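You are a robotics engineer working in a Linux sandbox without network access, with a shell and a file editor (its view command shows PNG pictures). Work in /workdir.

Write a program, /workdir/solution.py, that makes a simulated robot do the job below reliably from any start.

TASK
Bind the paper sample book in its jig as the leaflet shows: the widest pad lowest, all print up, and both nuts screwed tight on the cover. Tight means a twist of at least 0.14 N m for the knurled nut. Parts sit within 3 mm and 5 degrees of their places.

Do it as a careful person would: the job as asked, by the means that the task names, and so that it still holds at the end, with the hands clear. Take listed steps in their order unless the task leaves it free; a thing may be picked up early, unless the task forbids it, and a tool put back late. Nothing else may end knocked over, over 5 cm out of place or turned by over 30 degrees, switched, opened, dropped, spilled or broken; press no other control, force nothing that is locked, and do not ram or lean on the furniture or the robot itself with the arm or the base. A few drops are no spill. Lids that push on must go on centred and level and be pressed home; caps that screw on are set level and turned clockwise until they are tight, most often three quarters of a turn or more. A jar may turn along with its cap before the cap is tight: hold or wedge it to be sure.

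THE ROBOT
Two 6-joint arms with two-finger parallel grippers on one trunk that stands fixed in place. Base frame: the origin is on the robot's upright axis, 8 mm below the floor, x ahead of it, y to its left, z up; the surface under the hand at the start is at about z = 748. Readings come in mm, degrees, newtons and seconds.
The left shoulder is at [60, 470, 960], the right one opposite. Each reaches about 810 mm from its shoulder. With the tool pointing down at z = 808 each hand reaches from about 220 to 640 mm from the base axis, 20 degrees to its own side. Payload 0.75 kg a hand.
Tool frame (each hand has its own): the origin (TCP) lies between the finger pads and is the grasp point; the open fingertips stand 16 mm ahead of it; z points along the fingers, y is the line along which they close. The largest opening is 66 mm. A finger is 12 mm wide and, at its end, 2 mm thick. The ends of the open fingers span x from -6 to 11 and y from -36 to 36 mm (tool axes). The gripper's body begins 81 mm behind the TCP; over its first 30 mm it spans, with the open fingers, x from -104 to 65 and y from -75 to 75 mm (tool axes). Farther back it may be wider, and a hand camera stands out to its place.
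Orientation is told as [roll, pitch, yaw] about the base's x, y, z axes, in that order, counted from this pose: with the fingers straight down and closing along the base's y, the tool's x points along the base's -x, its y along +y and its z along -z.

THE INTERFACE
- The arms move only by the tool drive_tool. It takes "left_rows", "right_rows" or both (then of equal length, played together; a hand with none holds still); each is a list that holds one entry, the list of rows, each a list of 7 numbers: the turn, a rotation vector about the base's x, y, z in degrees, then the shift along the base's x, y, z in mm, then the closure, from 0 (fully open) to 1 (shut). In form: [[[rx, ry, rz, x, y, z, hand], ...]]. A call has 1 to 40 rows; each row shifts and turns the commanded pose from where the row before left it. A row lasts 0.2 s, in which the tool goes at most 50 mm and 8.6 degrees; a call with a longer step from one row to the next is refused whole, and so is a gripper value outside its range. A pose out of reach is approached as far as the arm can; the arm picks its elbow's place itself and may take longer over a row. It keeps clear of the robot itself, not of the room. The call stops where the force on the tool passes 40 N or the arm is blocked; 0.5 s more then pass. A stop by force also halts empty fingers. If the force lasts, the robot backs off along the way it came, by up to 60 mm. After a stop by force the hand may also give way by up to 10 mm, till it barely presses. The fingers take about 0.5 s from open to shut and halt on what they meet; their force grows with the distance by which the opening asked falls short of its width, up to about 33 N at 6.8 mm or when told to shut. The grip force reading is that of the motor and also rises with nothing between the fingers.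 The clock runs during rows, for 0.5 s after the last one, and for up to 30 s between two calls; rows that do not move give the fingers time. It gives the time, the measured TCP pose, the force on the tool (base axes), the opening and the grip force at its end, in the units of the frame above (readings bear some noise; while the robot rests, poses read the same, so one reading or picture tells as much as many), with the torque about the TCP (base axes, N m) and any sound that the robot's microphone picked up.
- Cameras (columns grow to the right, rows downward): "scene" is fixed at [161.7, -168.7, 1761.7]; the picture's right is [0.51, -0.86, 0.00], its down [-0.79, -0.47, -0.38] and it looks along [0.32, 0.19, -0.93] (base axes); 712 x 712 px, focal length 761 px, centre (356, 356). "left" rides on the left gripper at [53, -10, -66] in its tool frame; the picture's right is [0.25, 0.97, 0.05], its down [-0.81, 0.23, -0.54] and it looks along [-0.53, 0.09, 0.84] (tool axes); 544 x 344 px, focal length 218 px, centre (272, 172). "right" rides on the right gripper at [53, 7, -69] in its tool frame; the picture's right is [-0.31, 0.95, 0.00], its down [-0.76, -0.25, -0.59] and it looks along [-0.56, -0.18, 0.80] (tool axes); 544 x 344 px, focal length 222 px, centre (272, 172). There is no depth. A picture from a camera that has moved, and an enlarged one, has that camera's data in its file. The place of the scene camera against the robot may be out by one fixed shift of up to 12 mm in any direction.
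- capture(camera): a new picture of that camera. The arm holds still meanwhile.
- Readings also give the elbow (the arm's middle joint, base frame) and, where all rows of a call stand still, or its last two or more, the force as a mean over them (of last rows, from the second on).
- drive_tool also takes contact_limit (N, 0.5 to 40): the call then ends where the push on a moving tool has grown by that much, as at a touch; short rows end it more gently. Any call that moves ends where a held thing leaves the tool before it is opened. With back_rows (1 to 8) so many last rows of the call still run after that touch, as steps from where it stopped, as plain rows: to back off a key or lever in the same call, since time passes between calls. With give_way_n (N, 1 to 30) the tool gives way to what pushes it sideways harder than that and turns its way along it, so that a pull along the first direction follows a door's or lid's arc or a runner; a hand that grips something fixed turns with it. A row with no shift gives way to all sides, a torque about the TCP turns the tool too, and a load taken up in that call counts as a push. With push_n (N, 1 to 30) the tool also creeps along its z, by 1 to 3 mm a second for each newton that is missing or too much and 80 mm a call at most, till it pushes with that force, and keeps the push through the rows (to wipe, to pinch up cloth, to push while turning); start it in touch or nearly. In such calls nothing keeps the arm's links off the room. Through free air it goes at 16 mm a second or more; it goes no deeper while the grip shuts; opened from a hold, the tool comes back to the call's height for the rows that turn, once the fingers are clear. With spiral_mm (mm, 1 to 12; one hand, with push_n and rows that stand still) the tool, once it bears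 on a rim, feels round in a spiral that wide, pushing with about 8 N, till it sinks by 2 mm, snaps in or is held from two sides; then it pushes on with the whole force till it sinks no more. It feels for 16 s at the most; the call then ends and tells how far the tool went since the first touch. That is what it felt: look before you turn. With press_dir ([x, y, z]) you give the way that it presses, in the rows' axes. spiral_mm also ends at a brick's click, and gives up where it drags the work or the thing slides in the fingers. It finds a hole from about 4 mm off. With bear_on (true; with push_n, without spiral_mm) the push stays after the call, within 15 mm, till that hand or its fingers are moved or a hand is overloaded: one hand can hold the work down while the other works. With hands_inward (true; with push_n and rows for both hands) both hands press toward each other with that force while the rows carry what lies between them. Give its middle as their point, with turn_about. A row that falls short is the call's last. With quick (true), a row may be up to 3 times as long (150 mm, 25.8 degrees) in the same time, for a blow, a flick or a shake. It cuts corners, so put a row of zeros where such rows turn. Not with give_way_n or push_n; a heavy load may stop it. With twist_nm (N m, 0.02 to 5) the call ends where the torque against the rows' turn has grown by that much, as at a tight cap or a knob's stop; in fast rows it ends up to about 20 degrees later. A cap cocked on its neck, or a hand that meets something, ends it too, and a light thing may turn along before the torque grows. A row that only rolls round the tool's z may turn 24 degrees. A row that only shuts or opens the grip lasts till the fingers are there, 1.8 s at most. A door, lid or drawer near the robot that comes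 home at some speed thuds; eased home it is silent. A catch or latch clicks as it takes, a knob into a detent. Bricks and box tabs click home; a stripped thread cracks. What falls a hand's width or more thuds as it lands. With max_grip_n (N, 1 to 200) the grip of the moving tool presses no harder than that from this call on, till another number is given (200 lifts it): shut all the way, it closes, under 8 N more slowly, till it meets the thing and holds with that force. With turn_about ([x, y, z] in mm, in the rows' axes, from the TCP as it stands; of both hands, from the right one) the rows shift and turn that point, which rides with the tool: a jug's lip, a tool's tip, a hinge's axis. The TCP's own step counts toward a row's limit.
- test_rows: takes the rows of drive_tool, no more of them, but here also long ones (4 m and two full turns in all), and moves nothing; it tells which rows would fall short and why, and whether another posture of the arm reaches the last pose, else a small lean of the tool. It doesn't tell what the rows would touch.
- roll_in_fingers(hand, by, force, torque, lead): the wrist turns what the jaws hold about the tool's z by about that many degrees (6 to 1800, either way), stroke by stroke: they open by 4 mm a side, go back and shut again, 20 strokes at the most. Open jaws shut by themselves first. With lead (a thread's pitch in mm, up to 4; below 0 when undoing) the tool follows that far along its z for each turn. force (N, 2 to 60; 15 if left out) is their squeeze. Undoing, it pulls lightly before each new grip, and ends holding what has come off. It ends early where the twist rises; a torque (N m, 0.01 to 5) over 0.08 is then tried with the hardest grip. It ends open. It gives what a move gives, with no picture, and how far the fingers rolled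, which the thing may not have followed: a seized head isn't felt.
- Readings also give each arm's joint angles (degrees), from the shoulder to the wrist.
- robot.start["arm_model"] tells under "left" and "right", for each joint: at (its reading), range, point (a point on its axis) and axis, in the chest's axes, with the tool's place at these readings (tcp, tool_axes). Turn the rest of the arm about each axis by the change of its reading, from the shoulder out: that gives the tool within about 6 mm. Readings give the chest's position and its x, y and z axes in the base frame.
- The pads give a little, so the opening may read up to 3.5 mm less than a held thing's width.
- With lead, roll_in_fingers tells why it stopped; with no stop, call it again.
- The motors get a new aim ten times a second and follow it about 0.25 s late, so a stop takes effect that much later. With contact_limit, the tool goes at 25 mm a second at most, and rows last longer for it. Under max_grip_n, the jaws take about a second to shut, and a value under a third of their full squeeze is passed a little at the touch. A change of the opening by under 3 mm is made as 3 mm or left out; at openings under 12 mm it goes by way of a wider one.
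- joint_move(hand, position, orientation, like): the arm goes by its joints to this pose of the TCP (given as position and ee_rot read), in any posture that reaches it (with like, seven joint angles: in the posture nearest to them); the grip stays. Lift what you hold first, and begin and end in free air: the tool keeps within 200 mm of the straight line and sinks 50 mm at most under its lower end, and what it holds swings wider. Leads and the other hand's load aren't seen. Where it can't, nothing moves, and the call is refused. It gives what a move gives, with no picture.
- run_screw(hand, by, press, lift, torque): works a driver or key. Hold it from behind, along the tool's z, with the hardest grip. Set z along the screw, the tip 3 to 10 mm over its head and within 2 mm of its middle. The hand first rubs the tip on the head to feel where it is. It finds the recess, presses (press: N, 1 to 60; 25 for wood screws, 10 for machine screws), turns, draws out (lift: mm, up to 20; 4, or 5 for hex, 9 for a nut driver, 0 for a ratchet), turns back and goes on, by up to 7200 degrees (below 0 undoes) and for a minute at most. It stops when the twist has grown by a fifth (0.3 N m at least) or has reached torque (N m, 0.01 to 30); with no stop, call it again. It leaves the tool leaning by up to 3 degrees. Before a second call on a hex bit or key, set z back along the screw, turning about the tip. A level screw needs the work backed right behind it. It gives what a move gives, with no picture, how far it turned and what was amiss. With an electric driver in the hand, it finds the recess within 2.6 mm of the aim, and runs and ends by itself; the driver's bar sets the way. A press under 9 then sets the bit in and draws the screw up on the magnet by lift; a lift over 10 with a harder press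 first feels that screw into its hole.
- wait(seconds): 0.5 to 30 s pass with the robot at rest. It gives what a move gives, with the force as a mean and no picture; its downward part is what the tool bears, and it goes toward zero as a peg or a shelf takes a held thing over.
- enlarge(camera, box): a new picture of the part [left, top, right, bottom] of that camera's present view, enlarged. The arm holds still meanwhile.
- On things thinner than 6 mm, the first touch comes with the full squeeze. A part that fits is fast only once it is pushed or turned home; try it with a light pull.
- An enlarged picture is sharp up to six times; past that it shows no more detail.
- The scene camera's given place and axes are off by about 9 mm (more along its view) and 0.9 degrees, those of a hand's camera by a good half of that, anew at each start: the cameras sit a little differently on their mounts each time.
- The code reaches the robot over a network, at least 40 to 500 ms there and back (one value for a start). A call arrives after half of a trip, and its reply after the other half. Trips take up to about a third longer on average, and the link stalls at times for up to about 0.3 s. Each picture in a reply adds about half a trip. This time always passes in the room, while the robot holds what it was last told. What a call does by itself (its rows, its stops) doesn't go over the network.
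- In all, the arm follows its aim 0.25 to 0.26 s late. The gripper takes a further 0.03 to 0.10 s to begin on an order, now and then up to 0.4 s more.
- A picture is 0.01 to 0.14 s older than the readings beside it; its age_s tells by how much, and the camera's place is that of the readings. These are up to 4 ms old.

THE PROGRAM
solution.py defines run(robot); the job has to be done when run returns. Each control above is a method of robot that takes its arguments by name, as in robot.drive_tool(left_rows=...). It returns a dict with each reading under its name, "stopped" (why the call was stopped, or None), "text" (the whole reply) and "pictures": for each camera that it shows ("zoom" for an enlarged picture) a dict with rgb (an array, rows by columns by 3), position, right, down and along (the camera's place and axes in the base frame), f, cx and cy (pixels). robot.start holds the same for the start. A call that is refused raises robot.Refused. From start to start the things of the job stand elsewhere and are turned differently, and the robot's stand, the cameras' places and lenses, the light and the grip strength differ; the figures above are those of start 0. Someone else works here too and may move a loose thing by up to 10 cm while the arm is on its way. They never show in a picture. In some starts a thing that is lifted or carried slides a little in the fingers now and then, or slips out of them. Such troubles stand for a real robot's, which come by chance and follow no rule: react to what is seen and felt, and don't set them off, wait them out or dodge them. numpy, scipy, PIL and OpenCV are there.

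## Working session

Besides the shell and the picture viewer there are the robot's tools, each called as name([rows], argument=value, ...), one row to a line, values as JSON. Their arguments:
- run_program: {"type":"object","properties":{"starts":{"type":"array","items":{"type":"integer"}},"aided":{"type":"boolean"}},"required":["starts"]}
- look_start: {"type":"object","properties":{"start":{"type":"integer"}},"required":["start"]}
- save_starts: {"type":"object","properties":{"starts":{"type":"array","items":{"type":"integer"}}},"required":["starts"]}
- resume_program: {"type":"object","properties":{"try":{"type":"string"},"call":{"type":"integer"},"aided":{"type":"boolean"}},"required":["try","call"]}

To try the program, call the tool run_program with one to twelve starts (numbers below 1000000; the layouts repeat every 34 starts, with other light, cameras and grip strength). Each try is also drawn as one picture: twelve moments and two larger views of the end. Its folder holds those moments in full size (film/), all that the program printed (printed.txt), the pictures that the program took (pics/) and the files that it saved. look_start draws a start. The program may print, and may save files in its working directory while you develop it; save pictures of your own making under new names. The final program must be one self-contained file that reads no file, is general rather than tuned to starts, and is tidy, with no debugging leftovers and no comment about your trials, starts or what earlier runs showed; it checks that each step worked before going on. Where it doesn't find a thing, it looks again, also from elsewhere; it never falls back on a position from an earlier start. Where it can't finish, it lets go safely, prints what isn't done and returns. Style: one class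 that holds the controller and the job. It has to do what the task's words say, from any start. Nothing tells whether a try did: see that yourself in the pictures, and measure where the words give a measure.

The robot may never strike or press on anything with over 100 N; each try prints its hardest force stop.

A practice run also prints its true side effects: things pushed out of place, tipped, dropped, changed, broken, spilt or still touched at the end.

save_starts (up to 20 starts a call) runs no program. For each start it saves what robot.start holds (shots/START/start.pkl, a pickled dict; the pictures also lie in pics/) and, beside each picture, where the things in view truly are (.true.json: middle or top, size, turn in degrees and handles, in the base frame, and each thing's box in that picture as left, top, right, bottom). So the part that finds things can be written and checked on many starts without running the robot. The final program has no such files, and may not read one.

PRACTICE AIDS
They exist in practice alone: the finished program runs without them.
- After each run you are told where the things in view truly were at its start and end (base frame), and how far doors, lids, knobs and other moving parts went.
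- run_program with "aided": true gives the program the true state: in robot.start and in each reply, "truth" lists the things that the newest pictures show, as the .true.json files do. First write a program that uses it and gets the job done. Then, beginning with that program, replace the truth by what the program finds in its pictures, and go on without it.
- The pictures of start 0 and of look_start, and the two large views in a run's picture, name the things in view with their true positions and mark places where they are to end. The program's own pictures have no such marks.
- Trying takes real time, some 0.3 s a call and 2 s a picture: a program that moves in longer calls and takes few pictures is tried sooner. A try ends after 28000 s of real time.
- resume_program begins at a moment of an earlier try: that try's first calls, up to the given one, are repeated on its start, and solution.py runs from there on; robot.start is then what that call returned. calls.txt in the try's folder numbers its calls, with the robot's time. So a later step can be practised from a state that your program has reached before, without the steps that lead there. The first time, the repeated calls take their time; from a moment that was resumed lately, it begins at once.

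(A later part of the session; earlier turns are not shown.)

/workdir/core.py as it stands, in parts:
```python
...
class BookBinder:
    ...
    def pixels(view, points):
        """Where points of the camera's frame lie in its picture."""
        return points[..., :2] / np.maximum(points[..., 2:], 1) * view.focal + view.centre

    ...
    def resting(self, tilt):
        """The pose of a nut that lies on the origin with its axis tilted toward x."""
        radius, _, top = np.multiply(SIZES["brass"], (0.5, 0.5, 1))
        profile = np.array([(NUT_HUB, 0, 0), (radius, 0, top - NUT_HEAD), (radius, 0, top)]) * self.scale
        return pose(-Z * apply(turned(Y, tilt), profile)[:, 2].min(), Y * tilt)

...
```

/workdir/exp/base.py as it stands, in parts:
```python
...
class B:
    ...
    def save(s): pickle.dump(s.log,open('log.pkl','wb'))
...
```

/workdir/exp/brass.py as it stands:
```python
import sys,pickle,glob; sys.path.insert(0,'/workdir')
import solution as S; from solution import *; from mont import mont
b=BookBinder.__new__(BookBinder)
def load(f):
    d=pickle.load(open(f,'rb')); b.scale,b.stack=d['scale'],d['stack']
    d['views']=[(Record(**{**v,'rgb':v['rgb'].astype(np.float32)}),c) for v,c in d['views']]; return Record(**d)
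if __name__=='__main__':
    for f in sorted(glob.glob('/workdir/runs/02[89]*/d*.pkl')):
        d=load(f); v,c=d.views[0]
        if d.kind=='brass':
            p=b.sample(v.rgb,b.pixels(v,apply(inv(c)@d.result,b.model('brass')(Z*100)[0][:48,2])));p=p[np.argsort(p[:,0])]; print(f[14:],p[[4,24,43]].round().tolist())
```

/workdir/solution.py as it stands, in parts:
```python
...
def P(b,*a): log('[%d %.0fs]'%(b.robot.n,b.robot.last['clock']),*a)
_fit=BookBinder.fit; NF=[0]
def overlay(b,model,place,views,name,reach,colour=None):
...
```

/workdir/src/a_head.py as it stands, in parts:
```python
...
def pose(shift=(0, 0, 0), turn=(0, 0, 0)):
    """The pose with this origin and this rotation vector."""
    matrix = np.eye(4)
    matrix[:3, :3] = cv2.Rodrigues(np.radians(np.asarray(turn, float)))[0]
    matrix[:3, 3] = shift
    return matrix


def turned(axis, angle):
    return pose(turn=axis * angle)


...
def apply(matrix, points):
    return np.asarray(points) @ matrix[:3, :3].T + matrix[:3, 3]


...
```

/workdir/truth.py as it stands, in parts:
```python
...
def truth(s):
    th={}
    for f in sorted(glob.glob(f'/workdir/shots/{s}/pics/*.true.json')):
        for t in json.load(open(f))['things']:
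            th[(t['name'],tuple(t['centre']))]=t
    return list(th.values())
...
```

View /workdir/pics/a.png

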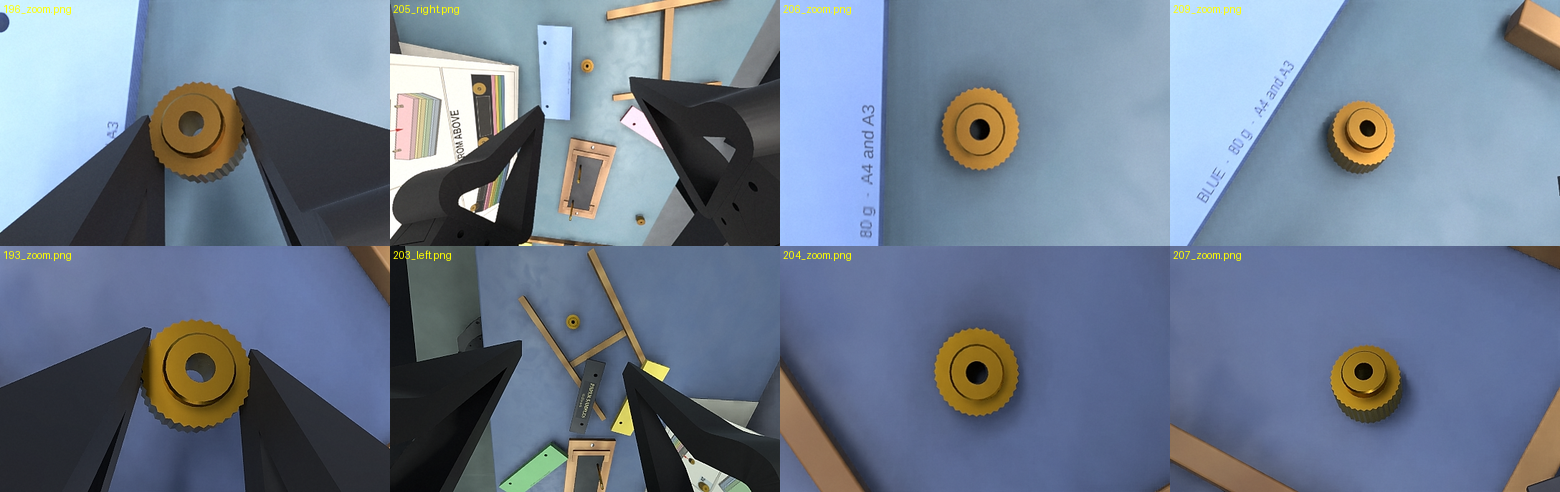

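```bash
cd /workdir; cat > exp/nutst.py <<'E'
from brass import *
import time
def states(b,place,views):
    R=[]
    for tilt,yaw in [(0,0),(180,0),*product((42,90),range(0,360,45))]:
        rest=b.resting(tilt); start=place@turned(Z,yaw)@pose(-X*rest[0,2]*9)@rest
        f=S._fit(b,b.nut_edges,start,(8,8,8,*([1,1] if tilt%180==0 else [20,2]),.01),views,(8,5,3,1.5,1))
        R.append((f.share,f.hits,tilt,yaw,f))
    return sorted(R,key=lambda r:-r[0])
if __name__=='__main__':
    out=[]
    for i,f in enumerate(sorted(glob.glob('/workdir/runs/04[3-9]*/n*.pkl'))+['/workdir/runs/037_start30/d0939_measure.pkl']):
        d=load(f); t=time.time(); R=states(b,d.guess,d.views)
        best={}
        for r in R: best.setdefault(r[2],r)
        print(f[14:],getattr(d,'truth').get('tilt'),' '.join('%d/%d:%.2f/%d'%(r[2],r[3],r[0],r[1]) for r in best.values()),'2nd %d/%d %.2f'%(R[2][2],R[2][3],R[2][0]),'axis',R[0][4].pose[:3,2],d.near[:3,2] if hasattr(d,'near') else '','%.1fs'%(time.time()-t))
        S.overlay(b,b.nut_edges,R[0][4].pose,d.views,'/tmp/o%d.jpg'%i,1); 
        im=Image.open('/tmp/o%d.jpg'%i); x=0; P=[]
        for v,c in d.views:
            p=b.pixels(v,apply(inv(c)@R[0][4].pose,Z*8))*2; r=v.focal/apply(inv(c)@R[0][4].pose,Z*8)[2]*36
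            P.append(np.array(im.crop((x+p[0]-r,p[1]-r,x+p[0]+r,p[1]+r)).resize((260,260)))); x+=2*v.rgb.shape[1]
        if d.truth.get('tilt')==90: out.append(np.vstack(P))
    Image.fromarray(np.hstack(out[:6])).save('/workdir/pics/a.png')
E
PYTHONPATH=$PYTHONPATH:exp python3 exp/nutst.py
```

```text
043_start10/n0142_82.pkl 90 90/90:0.90/126 42/180:0.47/67 180/0:0.39/65 0/0:0.38/56 2nd 42/180 0.47 axis [0.02 1.   0.01] [0.03 0.99 0.14] 0.7s
043_start10/n0170_171.pkl 180 180/0:0.98/165 0/0:0.67/97 90/315:0.48/61 42/315:0.44/63 2nd 90/315 0.48 axis [ 0.02 -0.01 -1.  ] [ 0.15  0.05 -0.99] 0.7s
043_start10/n0198_98.pkl 90 90/270:0.96/123 42/180:0.41/59 180/0:0.37/62 0/0:0.33/49 2nd 42/180 0.41 axis [-0.02 -1.   -0.01] [-0.03 -0.99 -0.14] 0.7s
043_start10/n0224_42.pkl 0 0/0:0.99/147 180/0:0.65/109 42/180:0.57/82 90/315:0.39/46 2nd 42/180 0.57 axis [0.02 0.01 1.  ] [0.25 0.62 0.74] 0.7s
043_start17/n0144_82.pkl 90 90/45:0.96/128 42/225:0.42/56 0/0:0.32/48 180/0:0.29/48 2nd 42/225 0.42 axis [0.69 0.72 0.  ] [0.69 0.71 0.14] 0.7s
043_start4/n0143_82.pkl 90 90/270:0.49/69 0/0:0.41/59 42/180:0.39/56 180/0:0.36/60 2nd 90/90 0.39 axis [ 0.3  -0.95 -0.01] [ 0.37 -0.92  0.14] 0.7s
043_start42/n0150_82.pkl 90 90/270:0.79/98 42/135:0.43/62 180/0:0.38/63 0/0:0.31/44 2nd 42/135 0.43 axis [-0.01 -1.   -0.  ] [-0.01 -0.99  0.14] 0.7s
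043_start42/n0178_171.pkl 180 180/0:1.00/168 0/0:0.68/102 90/45:0.49/66 42/135:0.39/56 2nd 90/45 0.49 axis [-0.01 -0.   -1.  ] [ 0.13  0.09 -0.99] 0.7s
037_start30/d0939_measure.pkl None 180/0:0.99/167 0/0:0.67/101 90/315:0.50/64 42/180:0.45/65 2nd 90/315 0.50 axis [-0.01  0.01 -1.  ]  0.7s
```

View /workdir/pics/a.png

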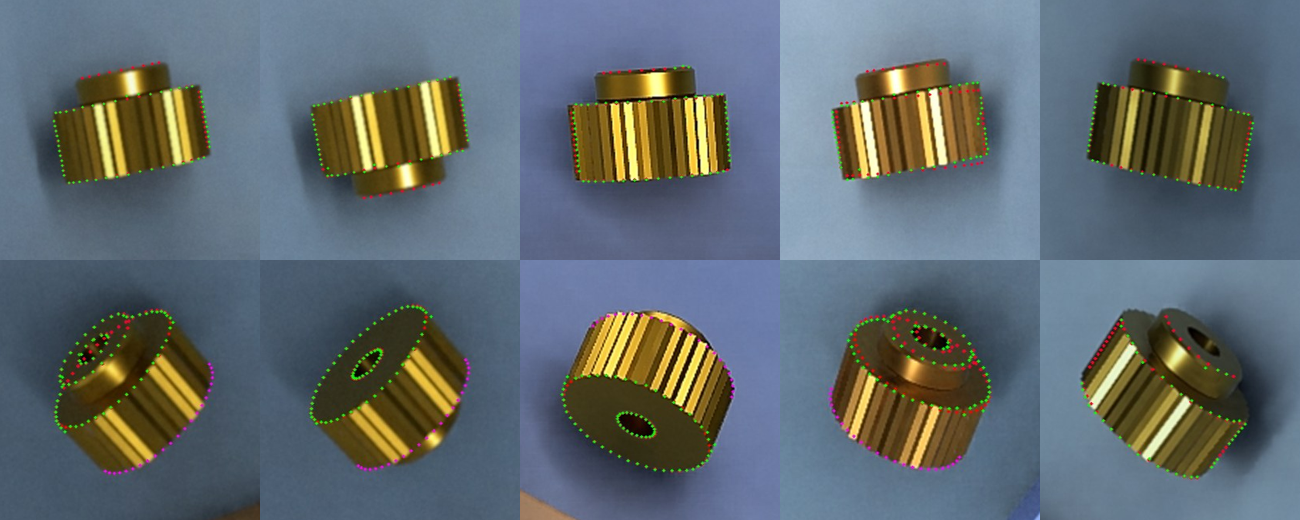

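```bash
cd /workdir && ls && wc -l src/* && cat build.sh && cat src/a_head.py
```

```text
L
build.sh
core.py
ed.py
eng.py
exp
mont.py
pics
plot.py
rec.py
replay.py
runs
shots
solution.py
src
src_037
src_040
start0
summ.py
tools_truth.py
tr.py
truth.py
  139 src/a_head.py
  254 src/b_arm.py
  199 src/c_see.py
   87 src/d_fit.py
  140 src/dev.txt
  170 src/e_cal.py
  316 src/f_pick.py
  267 src/g_bind.py
   36 src/h_job.py
 1608 total
#!/bin/bash
# build.sh [main file]: core.py = final program; solution.py = core + practice hooks + main
cd /workdir; cat src/[a-z]_*.py > core.py
if [ -n "$1" ]; then cat core.py src/dev.txt "$1" > solution.py; else cp core.py solution.py; fi
python3 -c "import ast;ast.parse(open('solution.py').read())"
"""Binds the paper sample book: four pads and the cover go over the posts, two nuts hold them.

The arms' readings are off by degrees, so each arm is first calibrated against the jig with its own
camera. Things are found by colour and measured by fitting their edges. Poses are 4 x 4 matrices;
lengths are in mm and angles in degrees.
"""
from functools import partial
from itertools import product
from types import SimpleNamespace as Record

import cv2
import numpy as np
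from numpy.linalg import inv, norm
from scipy import ndimage
from scipy.spatial import ConvexHull
from scipy.spatial.transform import Rotation

X, Y, Z = np.eye(3)

# The arm.
UPPER_ARM, ELBOW_OFFSET, FOREARM, HAND = 300.0, 60.0, 300.0, 199.7
JOINT_LOW = np.array([-103, -83, 18, -153, 12, -174])
JOINT_HIGH = np.array([103, 69.5, 168, 153, 125, 174])
JOINT_MARGIN = np.array([3, 1.5, 12, 3, 3, 3])
STEADY_ELBOW, SEAT_ELBOW = 40.0, 47.0  # With a straight elbow the tool's height wavers.
PARKED = np.array([-10.0, -25, 105, 0, 95, 0])
FULL_OPENING = 66.0
FRICTION = 2.5  # The upward force that a freely sinking hand reads.
FINGERTIP = np.array([3.4, 0, 16])
# By how much a joint's reading passes its command when it has turned backward, and forward;
# the arm's weight adds as much as these loads at the tool would (N).
TRAIL = np.array([[0.11, 0.34, 0.66, 0.1, 0.15, 0.13], [-0.14, -0.33, 0.05, -0.1, -0.16, -0.13]])
WEIGHT = np.array([[0, 20, 0, 0.5, 0.6, 0], [0, 5, 0, 0.5, 0.6, 0]])
RELIEF = np.array([[1, 1.6, 1, 1, 1, 1], [1, 0.95, 1, 1, 1, 1]])  # Pressing down also eases the shoulder's friction.
START_TRAIL = np.array([0, 0.88, 0.32, 0, 0, 0])
TRAIL_DOUBT = np.array([0.14, 0.4, 0.5, 0.18, 0.3, 0.24])
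STIFFNESS = np.array([750, 4600, 4000, 180, 650, 180])  # N mm for each degree.
# How far the commanded pose may be off after a stop, and how far it may creep from move to move.
COMMAND_DOUBT, COMMAND_CREEP = np.array([2, 2, 4, 0.4, 0.4, 0.3]), np.array([0.6, 0.6, 0.6, 0.02, 0.02, 0.05])
# The front upper edge of the robot's beam (x, z), and balls in the tool's frame that have to keep off it.
BEAM, BALLS, BALL_RADII = np.array([154, 834]), np.array([[-87, 0, -130], [0, 0, -71]]), np.array([60, 100])
# How far the joints' readings, the arm's base and the camera's mount may be off.
CALIBRATION_DOUBT = np.array([[1, 1, 1, 2, 2, 2], [1, 1, 1, 0.1, 0.1, 0.1], [0.8, 0.8, 1, 0.3, 0.3, 0.2]])

# The things at full size; their common scale is measured. A thing's frame lies in the middle of its
# lower face, x along it and y toward the edge with the holes. The jig's lies in its upper face.
PLATE = (230.0, 100.0, 8.0)
BOARD = (160.0, 56.0, 4.0)
POST_X, POST_Y, POST_TOP, POST_RADIUS, CHAMFER, COVER_TOP = 55.0, 17.0, 56.0, 2.5, 1.0, 48.0
HOLE_INSET, HOLE_RADIUS, NUT_BORE, NUT_HUB, NUT_HEAD = 11.0, 3.25, 2.8, 6.5, 10.0
SIZES = {"blue": (160.0, 56.0, 10.0), "green": (160.0, 50.0, 10.0), "yellow": (160.0, 44.0, 10.0),
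         "pink": (160.0, 38.0, 10.0), "dark": (160.0, 32.0, 4.0), "brass": (22.0, 22.0, 14.0)}
NAMES = {"blue": "blue pad", "green": "green pad", "yellow": "yellow pad", "pink": "pink pad",
         "dark": "front cover", "brass": "nut"}
LEAFLET_LEAN = 30.0
# How far the table reaches before the jig, and how near the wall may be behind it.
TABLE_FRONT, WALL = 195.0, 338.0

PITCH, YAW_STEP = 0.8, 5
NUT_SLACK = 2.0  # Short of a slide by more than this, a touch tells a held nut's height better than a picture does.
TOUCH = 4.0  # N; enough to tell that a thing has landed.
PRESS = 5.5  # N; it keeps the book down in the jig while a nut is turned.
# The nuts need 0.14 N m; the wrist's friction adds about 0.03 to a reading.
SEATING_TWIST, FIRM_TWIST, FIRM_READINGS = 0.11, 0.185, 6
CARRY_HEIGHT, DRAW, REGRASP_COST, RELEASE_LEAN = 45.0, 45.0, 2.0, 40.0

# Redness, yellowness and lightness against the table's (logarithms), and how much each may differ.
TINTS = {"table": ((0, 0, -0.1), (0.07, 0.09, 0.22)),
         "blue": ((-0.08, -0.11, 0.32), (0.11, 0.18, 0.16)),
         "green": ((-0.18, 0.36, 0.23), (0.11, 0.15, 0.30)),
         "yellow": ((0.19, 0.95, 0.36), (0.10, 0.28, 0.25)),
         "pink": ((0.45, 0.24, 0.39), (0.16, 0.15, 0.30)),
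         "dark": ((0.13, 0.20, -0.62), (0.10, 0.12, 0.30)),
         "brass": ((0.33, 1.25, -0.35), (0.15, 0.42, 0.6)),
         "wood": ((0.37, 0.72, 0.02), (0.14, 0.25, 0.30)),
         "white": ((0.15, 0.25, 0.68), (0.12, 0.15, 0.28))}

# The map of the table: its first cell, its cells' size and their number.
MAP_ORIGIN, MAP_CELL, MAP_SHAPE = np.array([130.0, -620.0]), 2.0, (360, 620)
UNSEEN = 9.0
FAINT = (0.12, 0.35)


def pose(shift=(0, 0, 0), turn=(0, 0, 0)):
    """The pose with this origin and this rotation vector."""
    matrix = np.eye(4)
    matrix[:3, :3] = cv2.Rodrigues(np.radians(np.asarray(turn, float)))[0]
    matrix[:3, 3] = shift
    return matrix


def turned(axis, angle):
    return pose(turn=axis * angle)


def from_vector(vector):
    return pose(vector[:3], vector[3:])


def to_vector(matrix):
    return np.r_[matrix[:3, 3], Rotation.from_matrix(matrix[:3, :3]).as_rotvec(degrees=True)]


def apply(matrix, points):
    return np.asarray(points) @ matrix[:3, :3].T + matrix[:3, 3]


def unit(vectors):
    return vectors / np.maximum(norm(vectors, axis=-1, keepdims=True), 1e-9)


def grid(*axes):
    return np.array(list(product(*axes)), float)


def edge(start, end, inward, count, side=(0, 0, 0)):
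    """Samples of an edge, each four points: on it, along it, inside it, and at its side's foot."""
    points = np.linspace(start, end, count)
    along = 0.1 * unit(points[-1] - points[0])
    return np.stack([points, points + along, points + inward, points + side], 1)


# In the tool's frame: corners and faces around one shut finger, and points on the gripper's body and the wrist.
FINGER = np.vstack([grid((-2.5, 9.5), (-1, 3.5), (17,)), grid((-17, 18.5), (3, 21), (-25,)),
                    grid((-28, 29), (6, 34), (-58,)), grid((-28, 29), (6, 34), (-80,))])
FINGER_FACES = ConvexHull(FINGER).equations
BODY = np.vstack([grid(np.linspace(-28, 28, 5), np.linspace(-68, 68, 9), (-58,)),
                  grid((-30, 0, 30), np.linspace(-75, 75, 11), (-81, -130)),
                  grid((40, 52, 65), np.linspace(-40, 40, 7), (-66, -100)),
                  grid(np.linspace(-104, -40, 6), np.linspace(-32, 32, 6), (-97,)),
                  grid((-120,), (-32, 0, 32), (-123, -145)), grid((-45, 45), (-45, 45), (-170, -230))])
# In the jig's frame: points on the upper edges of the finished stack.
BOOK_STEPS = np.array([(x, y, z) for x in range(-80, 81, 5)
                       for y, z in ((-28, 14), (-16, 34), (-4, 48), (12, 48), (28, 48))])


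class BookBinder:
    """Controls both arms and does the job."""
```

```bash
cd /workdir && cat src/f_pick.py
```

```text
    # ---- Finding and picking up ----

    def find(self, kind, near):
        """Measures the pose of a loose thing; of two nuts, the one nearer to a place."""
        for offset in (0.0, 40.0, None):
            places = [(score, place) for score, place in self.spot(kind, count=4) if score > FAINT[kind == "brass"]]
            for _, place in sorted(places, key=lambda found: norm(found[1][:3, 3] - near) / 3000 - min(found[0], 0.7)):
                found = self.inspect(kind, place)
                if found is not None:
                    return found
            if offset is not None:
                self.survey(offset)
        raise RuntimeError(f"the {NAMES[kind]} was not found")

    def inspect(self, kind, place):
        """Looks at a place from two sides; gives the thing's pose if it is there or close by."""
        arm = min(self.arms, key=lambda arm: norm(place[:3, 3] - arm.shoulder) + 60 * arm.parked)
        arm.closure = 0.0
        for _ in range(3):
            if not self.visit(arm, apply(place, self.outline(kind)), 250):
                return None
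            self.chart(self.look(arm))
            before, (here, around) = place, (self.spot(kind, place[:3, 3], reach)[0] for reach in (15, 130))
            score, place = around if here[0] < 0.7 * around[0] else here
            if score < FAINT[kind == "brass"]:
                return None
            if norm(place[:3, 3] - before[:3, 3]) > 30:
                continue
            points = apply(place @ pose(6 * Z), self.outline(kind))
            views = [self.look(arm, points, 16)]
            self.visit(arm, points, 190, unlike=views)
            views.append(self.look(arm, points, 24))
            found = self.measure(kind, place, [(view, self.camera(view)) for view in views])
            if found.share > 0.6:
                return found.pose
        return None

    def measure(self, kind, place, views):
        """Fits a thing that lies near a place, maybe raised or tilted, and either way round."""
        if kind == "brass":
            return self.fit(self.model(kind), place, (8, 8, 8, 1, 1, 0.01), views, (8, 5, 3, 1.5, 1))
        starts = [place @ pose(Z * rise, Y * tilt) for rise, tilt in ((0, 0), (12, 0), (12, 10), (12, -10))]
        rough = max((self.fit(self.model(kind, holes=False), place @ pose(6 * Z), (10, 10, 10, 8, 8, 5), views,
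                              (10, 7, 4, 2, 1), start) for start in starts), key=lambda found: found.hits)
        return max((self.fit(self.model(kind), rough.pose @ turned(Z, yaw), (2,) * 6, views, (1.5, 1))
                    for yaw in (0, 180)), key=lambda found: found.hits)

    @staticmethod
    def grasp(kind, yaw, lean, along):
        """The tool's pose in a thing's frame; a lean sends the wrist toward the tool's -x."""
        height = {"brass": 7.0, "dark": 0.5}.get(kind, 2.0) + abs(lean) / 15
        return turned(Z, yaw) @ pose((along, 0, height), X * 180) @ turned(Y, lean) @ pose(-FINGERTIP)

    def grasps(self, kind):
        """The ways to hold a thing, each with its own cost."""
        choices = product((0,), np.arange(-45, 46, 2.5), (0,)) if kind == "brass" else product(
            (0, 180), range(-35, 41, 5), range(-63, 64, 9))
        return [(((lean - 12) / 40) ** 2 + (along / 45) ** 2, self.grasp(kind, yaw, lean, along))
                for yaw, lean, along in choices]

    def stance(self, arm, tool, opening=None):
        """The cost of coming down to a pose of the tool; with an opening, the fingers have to miss the book."""
        cost = self.strain(arm, tool)
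        gap = min(self.clearance(apply(tool, BODY))) if cost < np.inf else 0
        if gap > 2 and opening is not None and norm((tool - self.jig)[:2, 3]) < 220:
            gap = min(gap, self.finger_gap(tool, opening))
        return max(cost, self.strain(arm, pose(50 * Z) @ tool)) + np.exp(1 - gap / 6) if gap > 2 else np.inf

    def misgiving(self, tool):
        """How often a pose like this one has failed."""
        return sum(norm(apply(tool - other, -HAND * Z)) < 25 for other in self.missed)

    def bareness(self, points, kind):
        """How bare of other things than this kind the table is at these points."""
        tints = self.sample(self.map, ((points[..., :2] - MAP_ORIGIN) / MAP_CELL)[..., ::-1], cv2.INTER_NEAREST)
        return np.maximum(self.likeness(tints, "table"), self.likeness(tints, kind) * (kind != "brass"))

    def effort(self, arm, kind, grasp, place, on_book=False):
        """The least cost of holding a thing at a place, and the pose of the thing for it."""
        best, half = (np.inf, place), SIZES[kind][1] * self.scale / 2
        for yaw in range(0, 360, YAW_STEP if kind == "brass" else 360):
            thing = place @ turned(Z, yaw)
            if self.solve(arm, thing @ grasp)[2] < (SEAT_ELBOW if on_book else JOINT_LOW[2]):
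                continue
            cost = self.stance(arm, thing @ grasp, None if on_book else 2 * half + 12)
            if cost < best[0] and not on_book:
                beside = grid((-8, 0, 8), np.outer((-1, 1), half + np.array([4, 8, 12])).ravel(), (0,)) + FINGERTIP
                cost += 4 * (1 - self.bareness(apply(thing @ grasp, beside), kind).mean())
            best = min(best, (cost + self.misgiving(thing @ grasp), thing), key=lambda choice: choice[0])
        return best

    def options(self, kind, place, on_book=False):
        return [Record(arm=arm, grasp=grasp, cost=own / 2 + cost, place=thing)
                for arm, (own, grasp) in product(self.arms, self.grasps(kind))
                for cost, thing in [self.effort(arm, kind, grasp, place, on_book)]]

    def by_the_book(self, points):
        """Whether points lie on the jig, or so close behind it that a hand would have to lean over the book."""
        x, y, _ = apply(inv(self.jig), points).T / self.scale
        return (np.abs(x) < PLATE[0] / 2) & (-PLATE[1] / 2 < y) & (y < np.where(np.abs(x) < 95, 120, PLATE[1] / 2))

    def free_places(self, kind):
        """Costs and poses at which a thing can be laid down and taken anew, the barest first."""
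        places, chance = [], np.random.default_rng(0)
        spans = (np.linspace(-half, half, 15) for half in np.array(SIZES[kind][:2]) * self.scale / 2 + 12)
        footprint, facing = grid(*spans, (0,)), to_vector(self.jig)[5]
        for x, y, yaw in product(range(240, 660, 20), range(-400, 401, 25), range(0, 360, 360 if kind == "brass" else 30)):
            place = pose((x, y, self.table), Z * (facing + yaw))
            points = apply(place, footprint)
            if self.by_the_book(points).any() or apply(inv(self.jig), points)[:, 1].min() < -TABLE_FRONT - 10:
                continue
            covered = np.mean(self.bareness(points, kind) < 0.3)
            if covered < (0.02 if kind == "brass" else 0.4) and self.back_gap(points).min() > 0:
                places.append((12 * covered + chance.random() / 2, place))
        return sorted(places, key=lambda choice: choice[0])

    def plan(self, kind, place, seat):
        """A grasp that takes a thing to its seat, or else one and the place where it changes grip."""
        starts, ends = self.options(kind, place), self.options(kind, seat, True)
        start, end = min(zip(starts, ends), key=lambda pair: pair[0].cost + pair[1].cost)
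        best = Record(cost=start.cost + end.cost, take=start, goal=end.place, direct=True)
        starts, ends = ([option for arm in self.arms for option in sorted(
            (option for option in options if option.arm is arm and option.cost < np.inf),
            key=lambda option: option.cost)[:20:3 if kind == "brass" else 1]] for options in (starts, ends))
        if not ends:
            raise RuntimeError(f"no hand can bring the {NAMES[kind]} to the posts")
        least = REGRASP_COST + sum(min((option.cost for option in options), default=np.inf) for options in (starts, ends))
        for own, stop in self.free_places(kind) if least < best.cost else ():
            if least + own + 0.2 > best.cost:
                break
            cost, start, goal = min(((option.cost + cost, option, goal) for option in starts
                                     for cost, goal in [self.effort(option.arm, kind, option.grasp, stop)]),
                                    key=lambda choice: choice[0])
            cost += REGRASP_COST + own
            if cost < best.cost:
                cost += min(option.cost + self.effort(option.arm, kind, option.grasp, stop)[0] for option in ends)
            if cost < best.cost:
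                best = Record(cost=cost, take=start, goal=goal, direct=False)
        return best

    def resting(self, tilt):
        """The pose of a nut that lies on the origin with its axis tilted toward x."""
        radius, _, top = np.multiply(SIZES["brass"], (0.5, 0.5, 1))
        profile = np.array([(NUT_HUB, 0, 0), (radius, 0, top - NUT_HEAD), (radius, 0, top)]) * self.scale
        return pose(-Z * apply(turned(Y, tilt), profile)[:, 2].min(), Y * tilt)

    def plan_righting(self, nut):
        """A grasp of a toppled nut, and the pose nearest to upright in which that hand can lay it down."""
        tilt, heading = np.degrees([np.arccos(nut[2, 2]), np.arctan2(nut[1, 2], nut[0, 2])])
        middle = Z * (SIZES["brass"][2] - NUT_HEAD / 2) * self.scale
        tip = np.maximum(apply(nut, middle) - 3 * Z, (-np.inf, -np.inf, self.table + 6))
        choices = []
        for arm, yaw, lean, flip in product(self.arms, range(0, 360, 15) if tilt > 160 else (heading,),
                                            np.arange(-45, 48, 2.5), (0, 180)):
            place = pose(apply(nut, middle), Z * yaw) @ turned(Y, tilt) @ pose(-middle)
            tool = pose(tip, Z * yaw) @ turned(Y, lean) @ turned(Z, flip) @ turned(X, 180) @ pose(-FINGERTIP)
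            left = tilt - lean - RELEASE_LEAN
            rest = max(left, 90 * np.ceil(max(left - 15, 0) / 90))
            cost = self.stance(arm, tool, SIZES["brass"][1] + 12) + rest / 15 + (lean / 60) ** 2 + self.misgiving(tool)
            choices.append(Record(cost=cost, arm=arm, place=place, grasp=inv(place) @ tool, rest=self.resting(rest)))
        return min(choices, key=lambda choice: choice.cost)

    def draw_nearer(self, kind, place):
        """Hooks the shut fingers behind a thing that lies too far out, near one end, and draws it in."""
        choices, half = [], np.array(SIZES[kind][:2]) * self.scale / 2
        for arm, end in product(self.arms, (-1, 1)):
            out = unit((place[:3, 3] - arm.shoulder) * (1, 1, 0))
            pull, after = pose(-DRAW * out), pose(-DRAW * out) @ place
            hook = place[:3, 3] + out * (half[1] + 9)
            if kind != "brass":
                side = np.sign(out @ place[:3, 1])
                pull, pivot = pose(-DRAW * side * place[:3, 1] * (1, 1, 0)), pose(-X * end * half[0] / 2)
                hook = apply(place, (end * (half[0] - 20), side * (half[1] + 9), 0))
                after = place @ pivot @ turned(Z, -20 * side * end) @ inv(pivot)
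            covered = 1 - self.bareness(apply(after, self.outline(kind)), kind).mean()
            own = min(5, *(option.cost for option in self.options(kind, after))) + 6 * covered if covered < 0.6 else np.inf
            for yaw, lean in product(range(0, 360, 15), range(-40, 41, 5)):
                tool = pose(hook) @ self.grasp(kind, yaw, lean, 0)
                choices.append((own + (lean / 40) ** 2 + self.stance(arm, tool, 0) + self.stance(arm, pull @ tool, 0),
                                arm, tool, pull))
        cost, arm, tool, pull = min(choices, key=lambda choice: choice[0])
        if cost == np.inf:
            raise RuntimeError(f"the {NAMES[kind]} cannot be reached")
        arm.closure = 1.0
        self.travel(arm, pose(45 * Z) @ tool, 60.0)
        self.line(arm, pose(22 * Z) @ tool)
        self.lower(arm, tool, 5.0, TOUCH)
        for step in range(9):
            goal = pose(pull[:3, 3] * step / 9) @ tool
            self.nudge(arm, goal, pull[:3, 3] / 9 + Z * np.clip((goal - self.tool(arm))[2, 3] / 2, -1, 1))
        self.line(arm, pose(45 * Z - pull[:3, 3] / 9) @ self.tool(arm))

    def glance(self, arm, kind, place, doubt, reaches):
        """The pose of a thing as a hand sees it from close above, or None if it is not at this place."""
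        view = self.look(arm, apply(place, self.outline(kind)), 24)
        found = self.fit(self.model(kind), place, np.multiply(self.freedom(kind), doubt), [(view, self.camera(view))], reaches)
        return found.pose if found.share > 0.5 else None

    def grip(self, kind, take):
        """Shuts the fingers on a thing; tells whether it is between them."""
        arm, place, grasp = take.arm, take.place, take.grasp
        width = SIZES[kind][1] * self.scale
        arm.closure = 0.0
        self.travel(arm, pose(50 * Z) @ place @ grasp, 60.0)
        for height, opening, reaches in ((50, FULL_OPENING, (7, 4, 2, 1)), (22, width + 12, (3, 1.5, 0.9))):
            arm.closure = max(0.0, 1 - opening / FULL_OPENING)
            self.line(arm, pose(height * Z) @ place @ grasp)
            place = self.glance(arm, kind, place, (4, 4, 1, 1, 1, 2), reaches)
            if place is None:
                return False
        if self.lower(arm, place @ grasp, 5.0, 8.0) < -2:
            self.line(arm, pose(7 * Z) @ place @ grasp)
            self.lower(arm, pose(0.5 * Z) @ place @ grasp, 2.0, 8.0)
        self.relax(arm)
        self.spread(arm, 0)
        arm.held = Record(kind=kind, pose=inv(self.tool(arm)) @ place)
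        arm.held.pose[1, 3] = 0
        if not self.holds(arm):
            self.missed.append(place @ grasp)
            self.let_go(arm)
        return arm.held is not None

    def pick(self, kind, take):
        """Takes a thing up; tells whether it is in the hand."""
        arm = take.arm
        if not self.grip(kind, take):
            return False
        start = self.tool(arm)
        self.line(arm, pose(40 * Z) @ start)
        if self.holds(arm) and self.measure_held(arm):
            self.wipe(kind, take.place)
            return True
        if self.holds(arm):
            self.missed.append(start)
            self.line(arm, pose(3 * Z) @ start)
        self.let_go(arm)
        return False

    @staticmethod
    def freedom(kind):
        """A nut's turn about its own axis does not show."""
        return (1, 1, 1, 1, 1, 0.001 if kind == "brass" else 1)

    def holds(self, arm, kind=None):
        """Whether the fingers stand as far apart as the thing is wide, less what their pads give."""
        return abs(arm.opening + 1.1 - SIZES[kind or arm.held.kind][1] * self.scale) < 3

    def measure_held(self, arm, slack=0.0):
        """Measures how the thing sits in the fingers, ignoring a change within the slack; tells whether that worked."""
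        held = arm.held
        view, finest = self.look(arm, apply(self.tool(arm) @ held.pose, self.outline(held.kind)), 24), 0.5
        if held.kind == "brass":
            view, finest = self.unmasked(view), 1.0
        doubt = np.multiply(self.freedom(held.kind), (5, 1, 3, 3, 5, 1))
        found = max((self.fit(self.model(held.kind), held.pose, doubt, [(view, arm.mount @ arm.mount_error)], reaches)
                     for reaches in ((2, 1, finest), (10, 6, 3, 1.5, 1, finest))), key=lambda found: found.hits)
        if found.share > 0.45 and norm(to_vector(inv(held.pose) @ found.pose) / (1, 1, 1, 3, 3, 3)) > slack:
            held.pose = found.pose
        return found.share > 0.45

    def let_go(self, arm):
        self.relax(arm)
        self.spread(arm, SIZES[arm.held.kind][1] * self.scale + 12)
        arm.held = None
        self.line(arm, pose(45 * Z) @ self.tool(arm))

    def lay_down(self, arm, place):
        if self.travel(arm, pose(30 * Z) @ place @ inv(arm.held.pose), CARRY_HEIGHT):
            self.measure_held(arm)
            self.line(arm, pose(12 * Z) @ place @ inv(arm.held.pose))
        if self.holds(arm):
            self.lower(arm, place @ inv(arm.held.pose), 5.0)
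        self.let_go(arm)

    def set_aside(self, arm, rest=np.eye(4)):
        """Lays the held thing down, resting like this, where it is easy to take anew; gives its pose as seen, or None."""
        kind, grasp = arm.held.kind, rest @ inv(arm.held.pose)
        _, place = min(((own + cost + min(self.stance(arm, place @ turned(Z, 180) @ grasp), 2), place)
                        for own, stop in self.free_places(kind)[:250]
                        for cost, place in [self.effort(arm, kind, grasp, stop)]), key=lambda choice: choice[0])
        self.lay_down(arm, place @ rest)
        return self.inspect(kind, place)

    def fetch(self, kind, seat, place=None):
        """Gets a thing into a hand that can bring it to its seat; gives that arm and the seat's pose for it."""
        for _ in range(14):
            place = self.find(kind, seat[:3, 3]) if place is None else place
            toppled = kind == "brass" and place[2, 2] < 0.95
            plan = self.plan_righting(place) if toppled else self.plan(kind, place, seat)
            if plan.cost > (25 if toppled else 8):
                self.draw_nearer(kind, place)
            elif self.pick(kind, plan if toppled else plan.take):
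                if toppled:
                    place = self.set_aside(plan.arm, plan.rest)
                    continue
                if plan.direct:
                    return plan.take.arm, plan.goal
                self.lay_down(plan.take.arm, plan.goal)
                place = plan.goal
            place = self.inspect(kind, place)
        raise RuntimeError(f"the {NAMES[kind]} could not be picked up")

    def clear_nuts(self):
        """Moves away the nuts that the growing stack would put out of reach."""
        for score, place in self.spot("brass", apply(self.jig, 100 * Y), 100, count=3):
            behind = apply(inv(self.jig), place[:3, 3])[1] > PLATE[1] * self.scale / 2
            if score > FAINT[True] and behind and self.by_the_book(place[:3, 3]):
                place = self.inspect("brass", place)
                if place is not None and self.by_the_book(place[:3, 3]):
                    self.set_aside(self.fetch("brass", self.jig @ pose(90 * Z), place)[0])

    def wipe(self, kind, place):
        """Takes a thing off the map."""
        local = np.abs((self.cells - place[:2, 3]) @ place[:2, :2])
        self.map[(local < np.array(SIZES[kind][:2]) / 2 + 8).all(2) & (self.likeness(self.map, "wood") < 0.5)] = 0
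```

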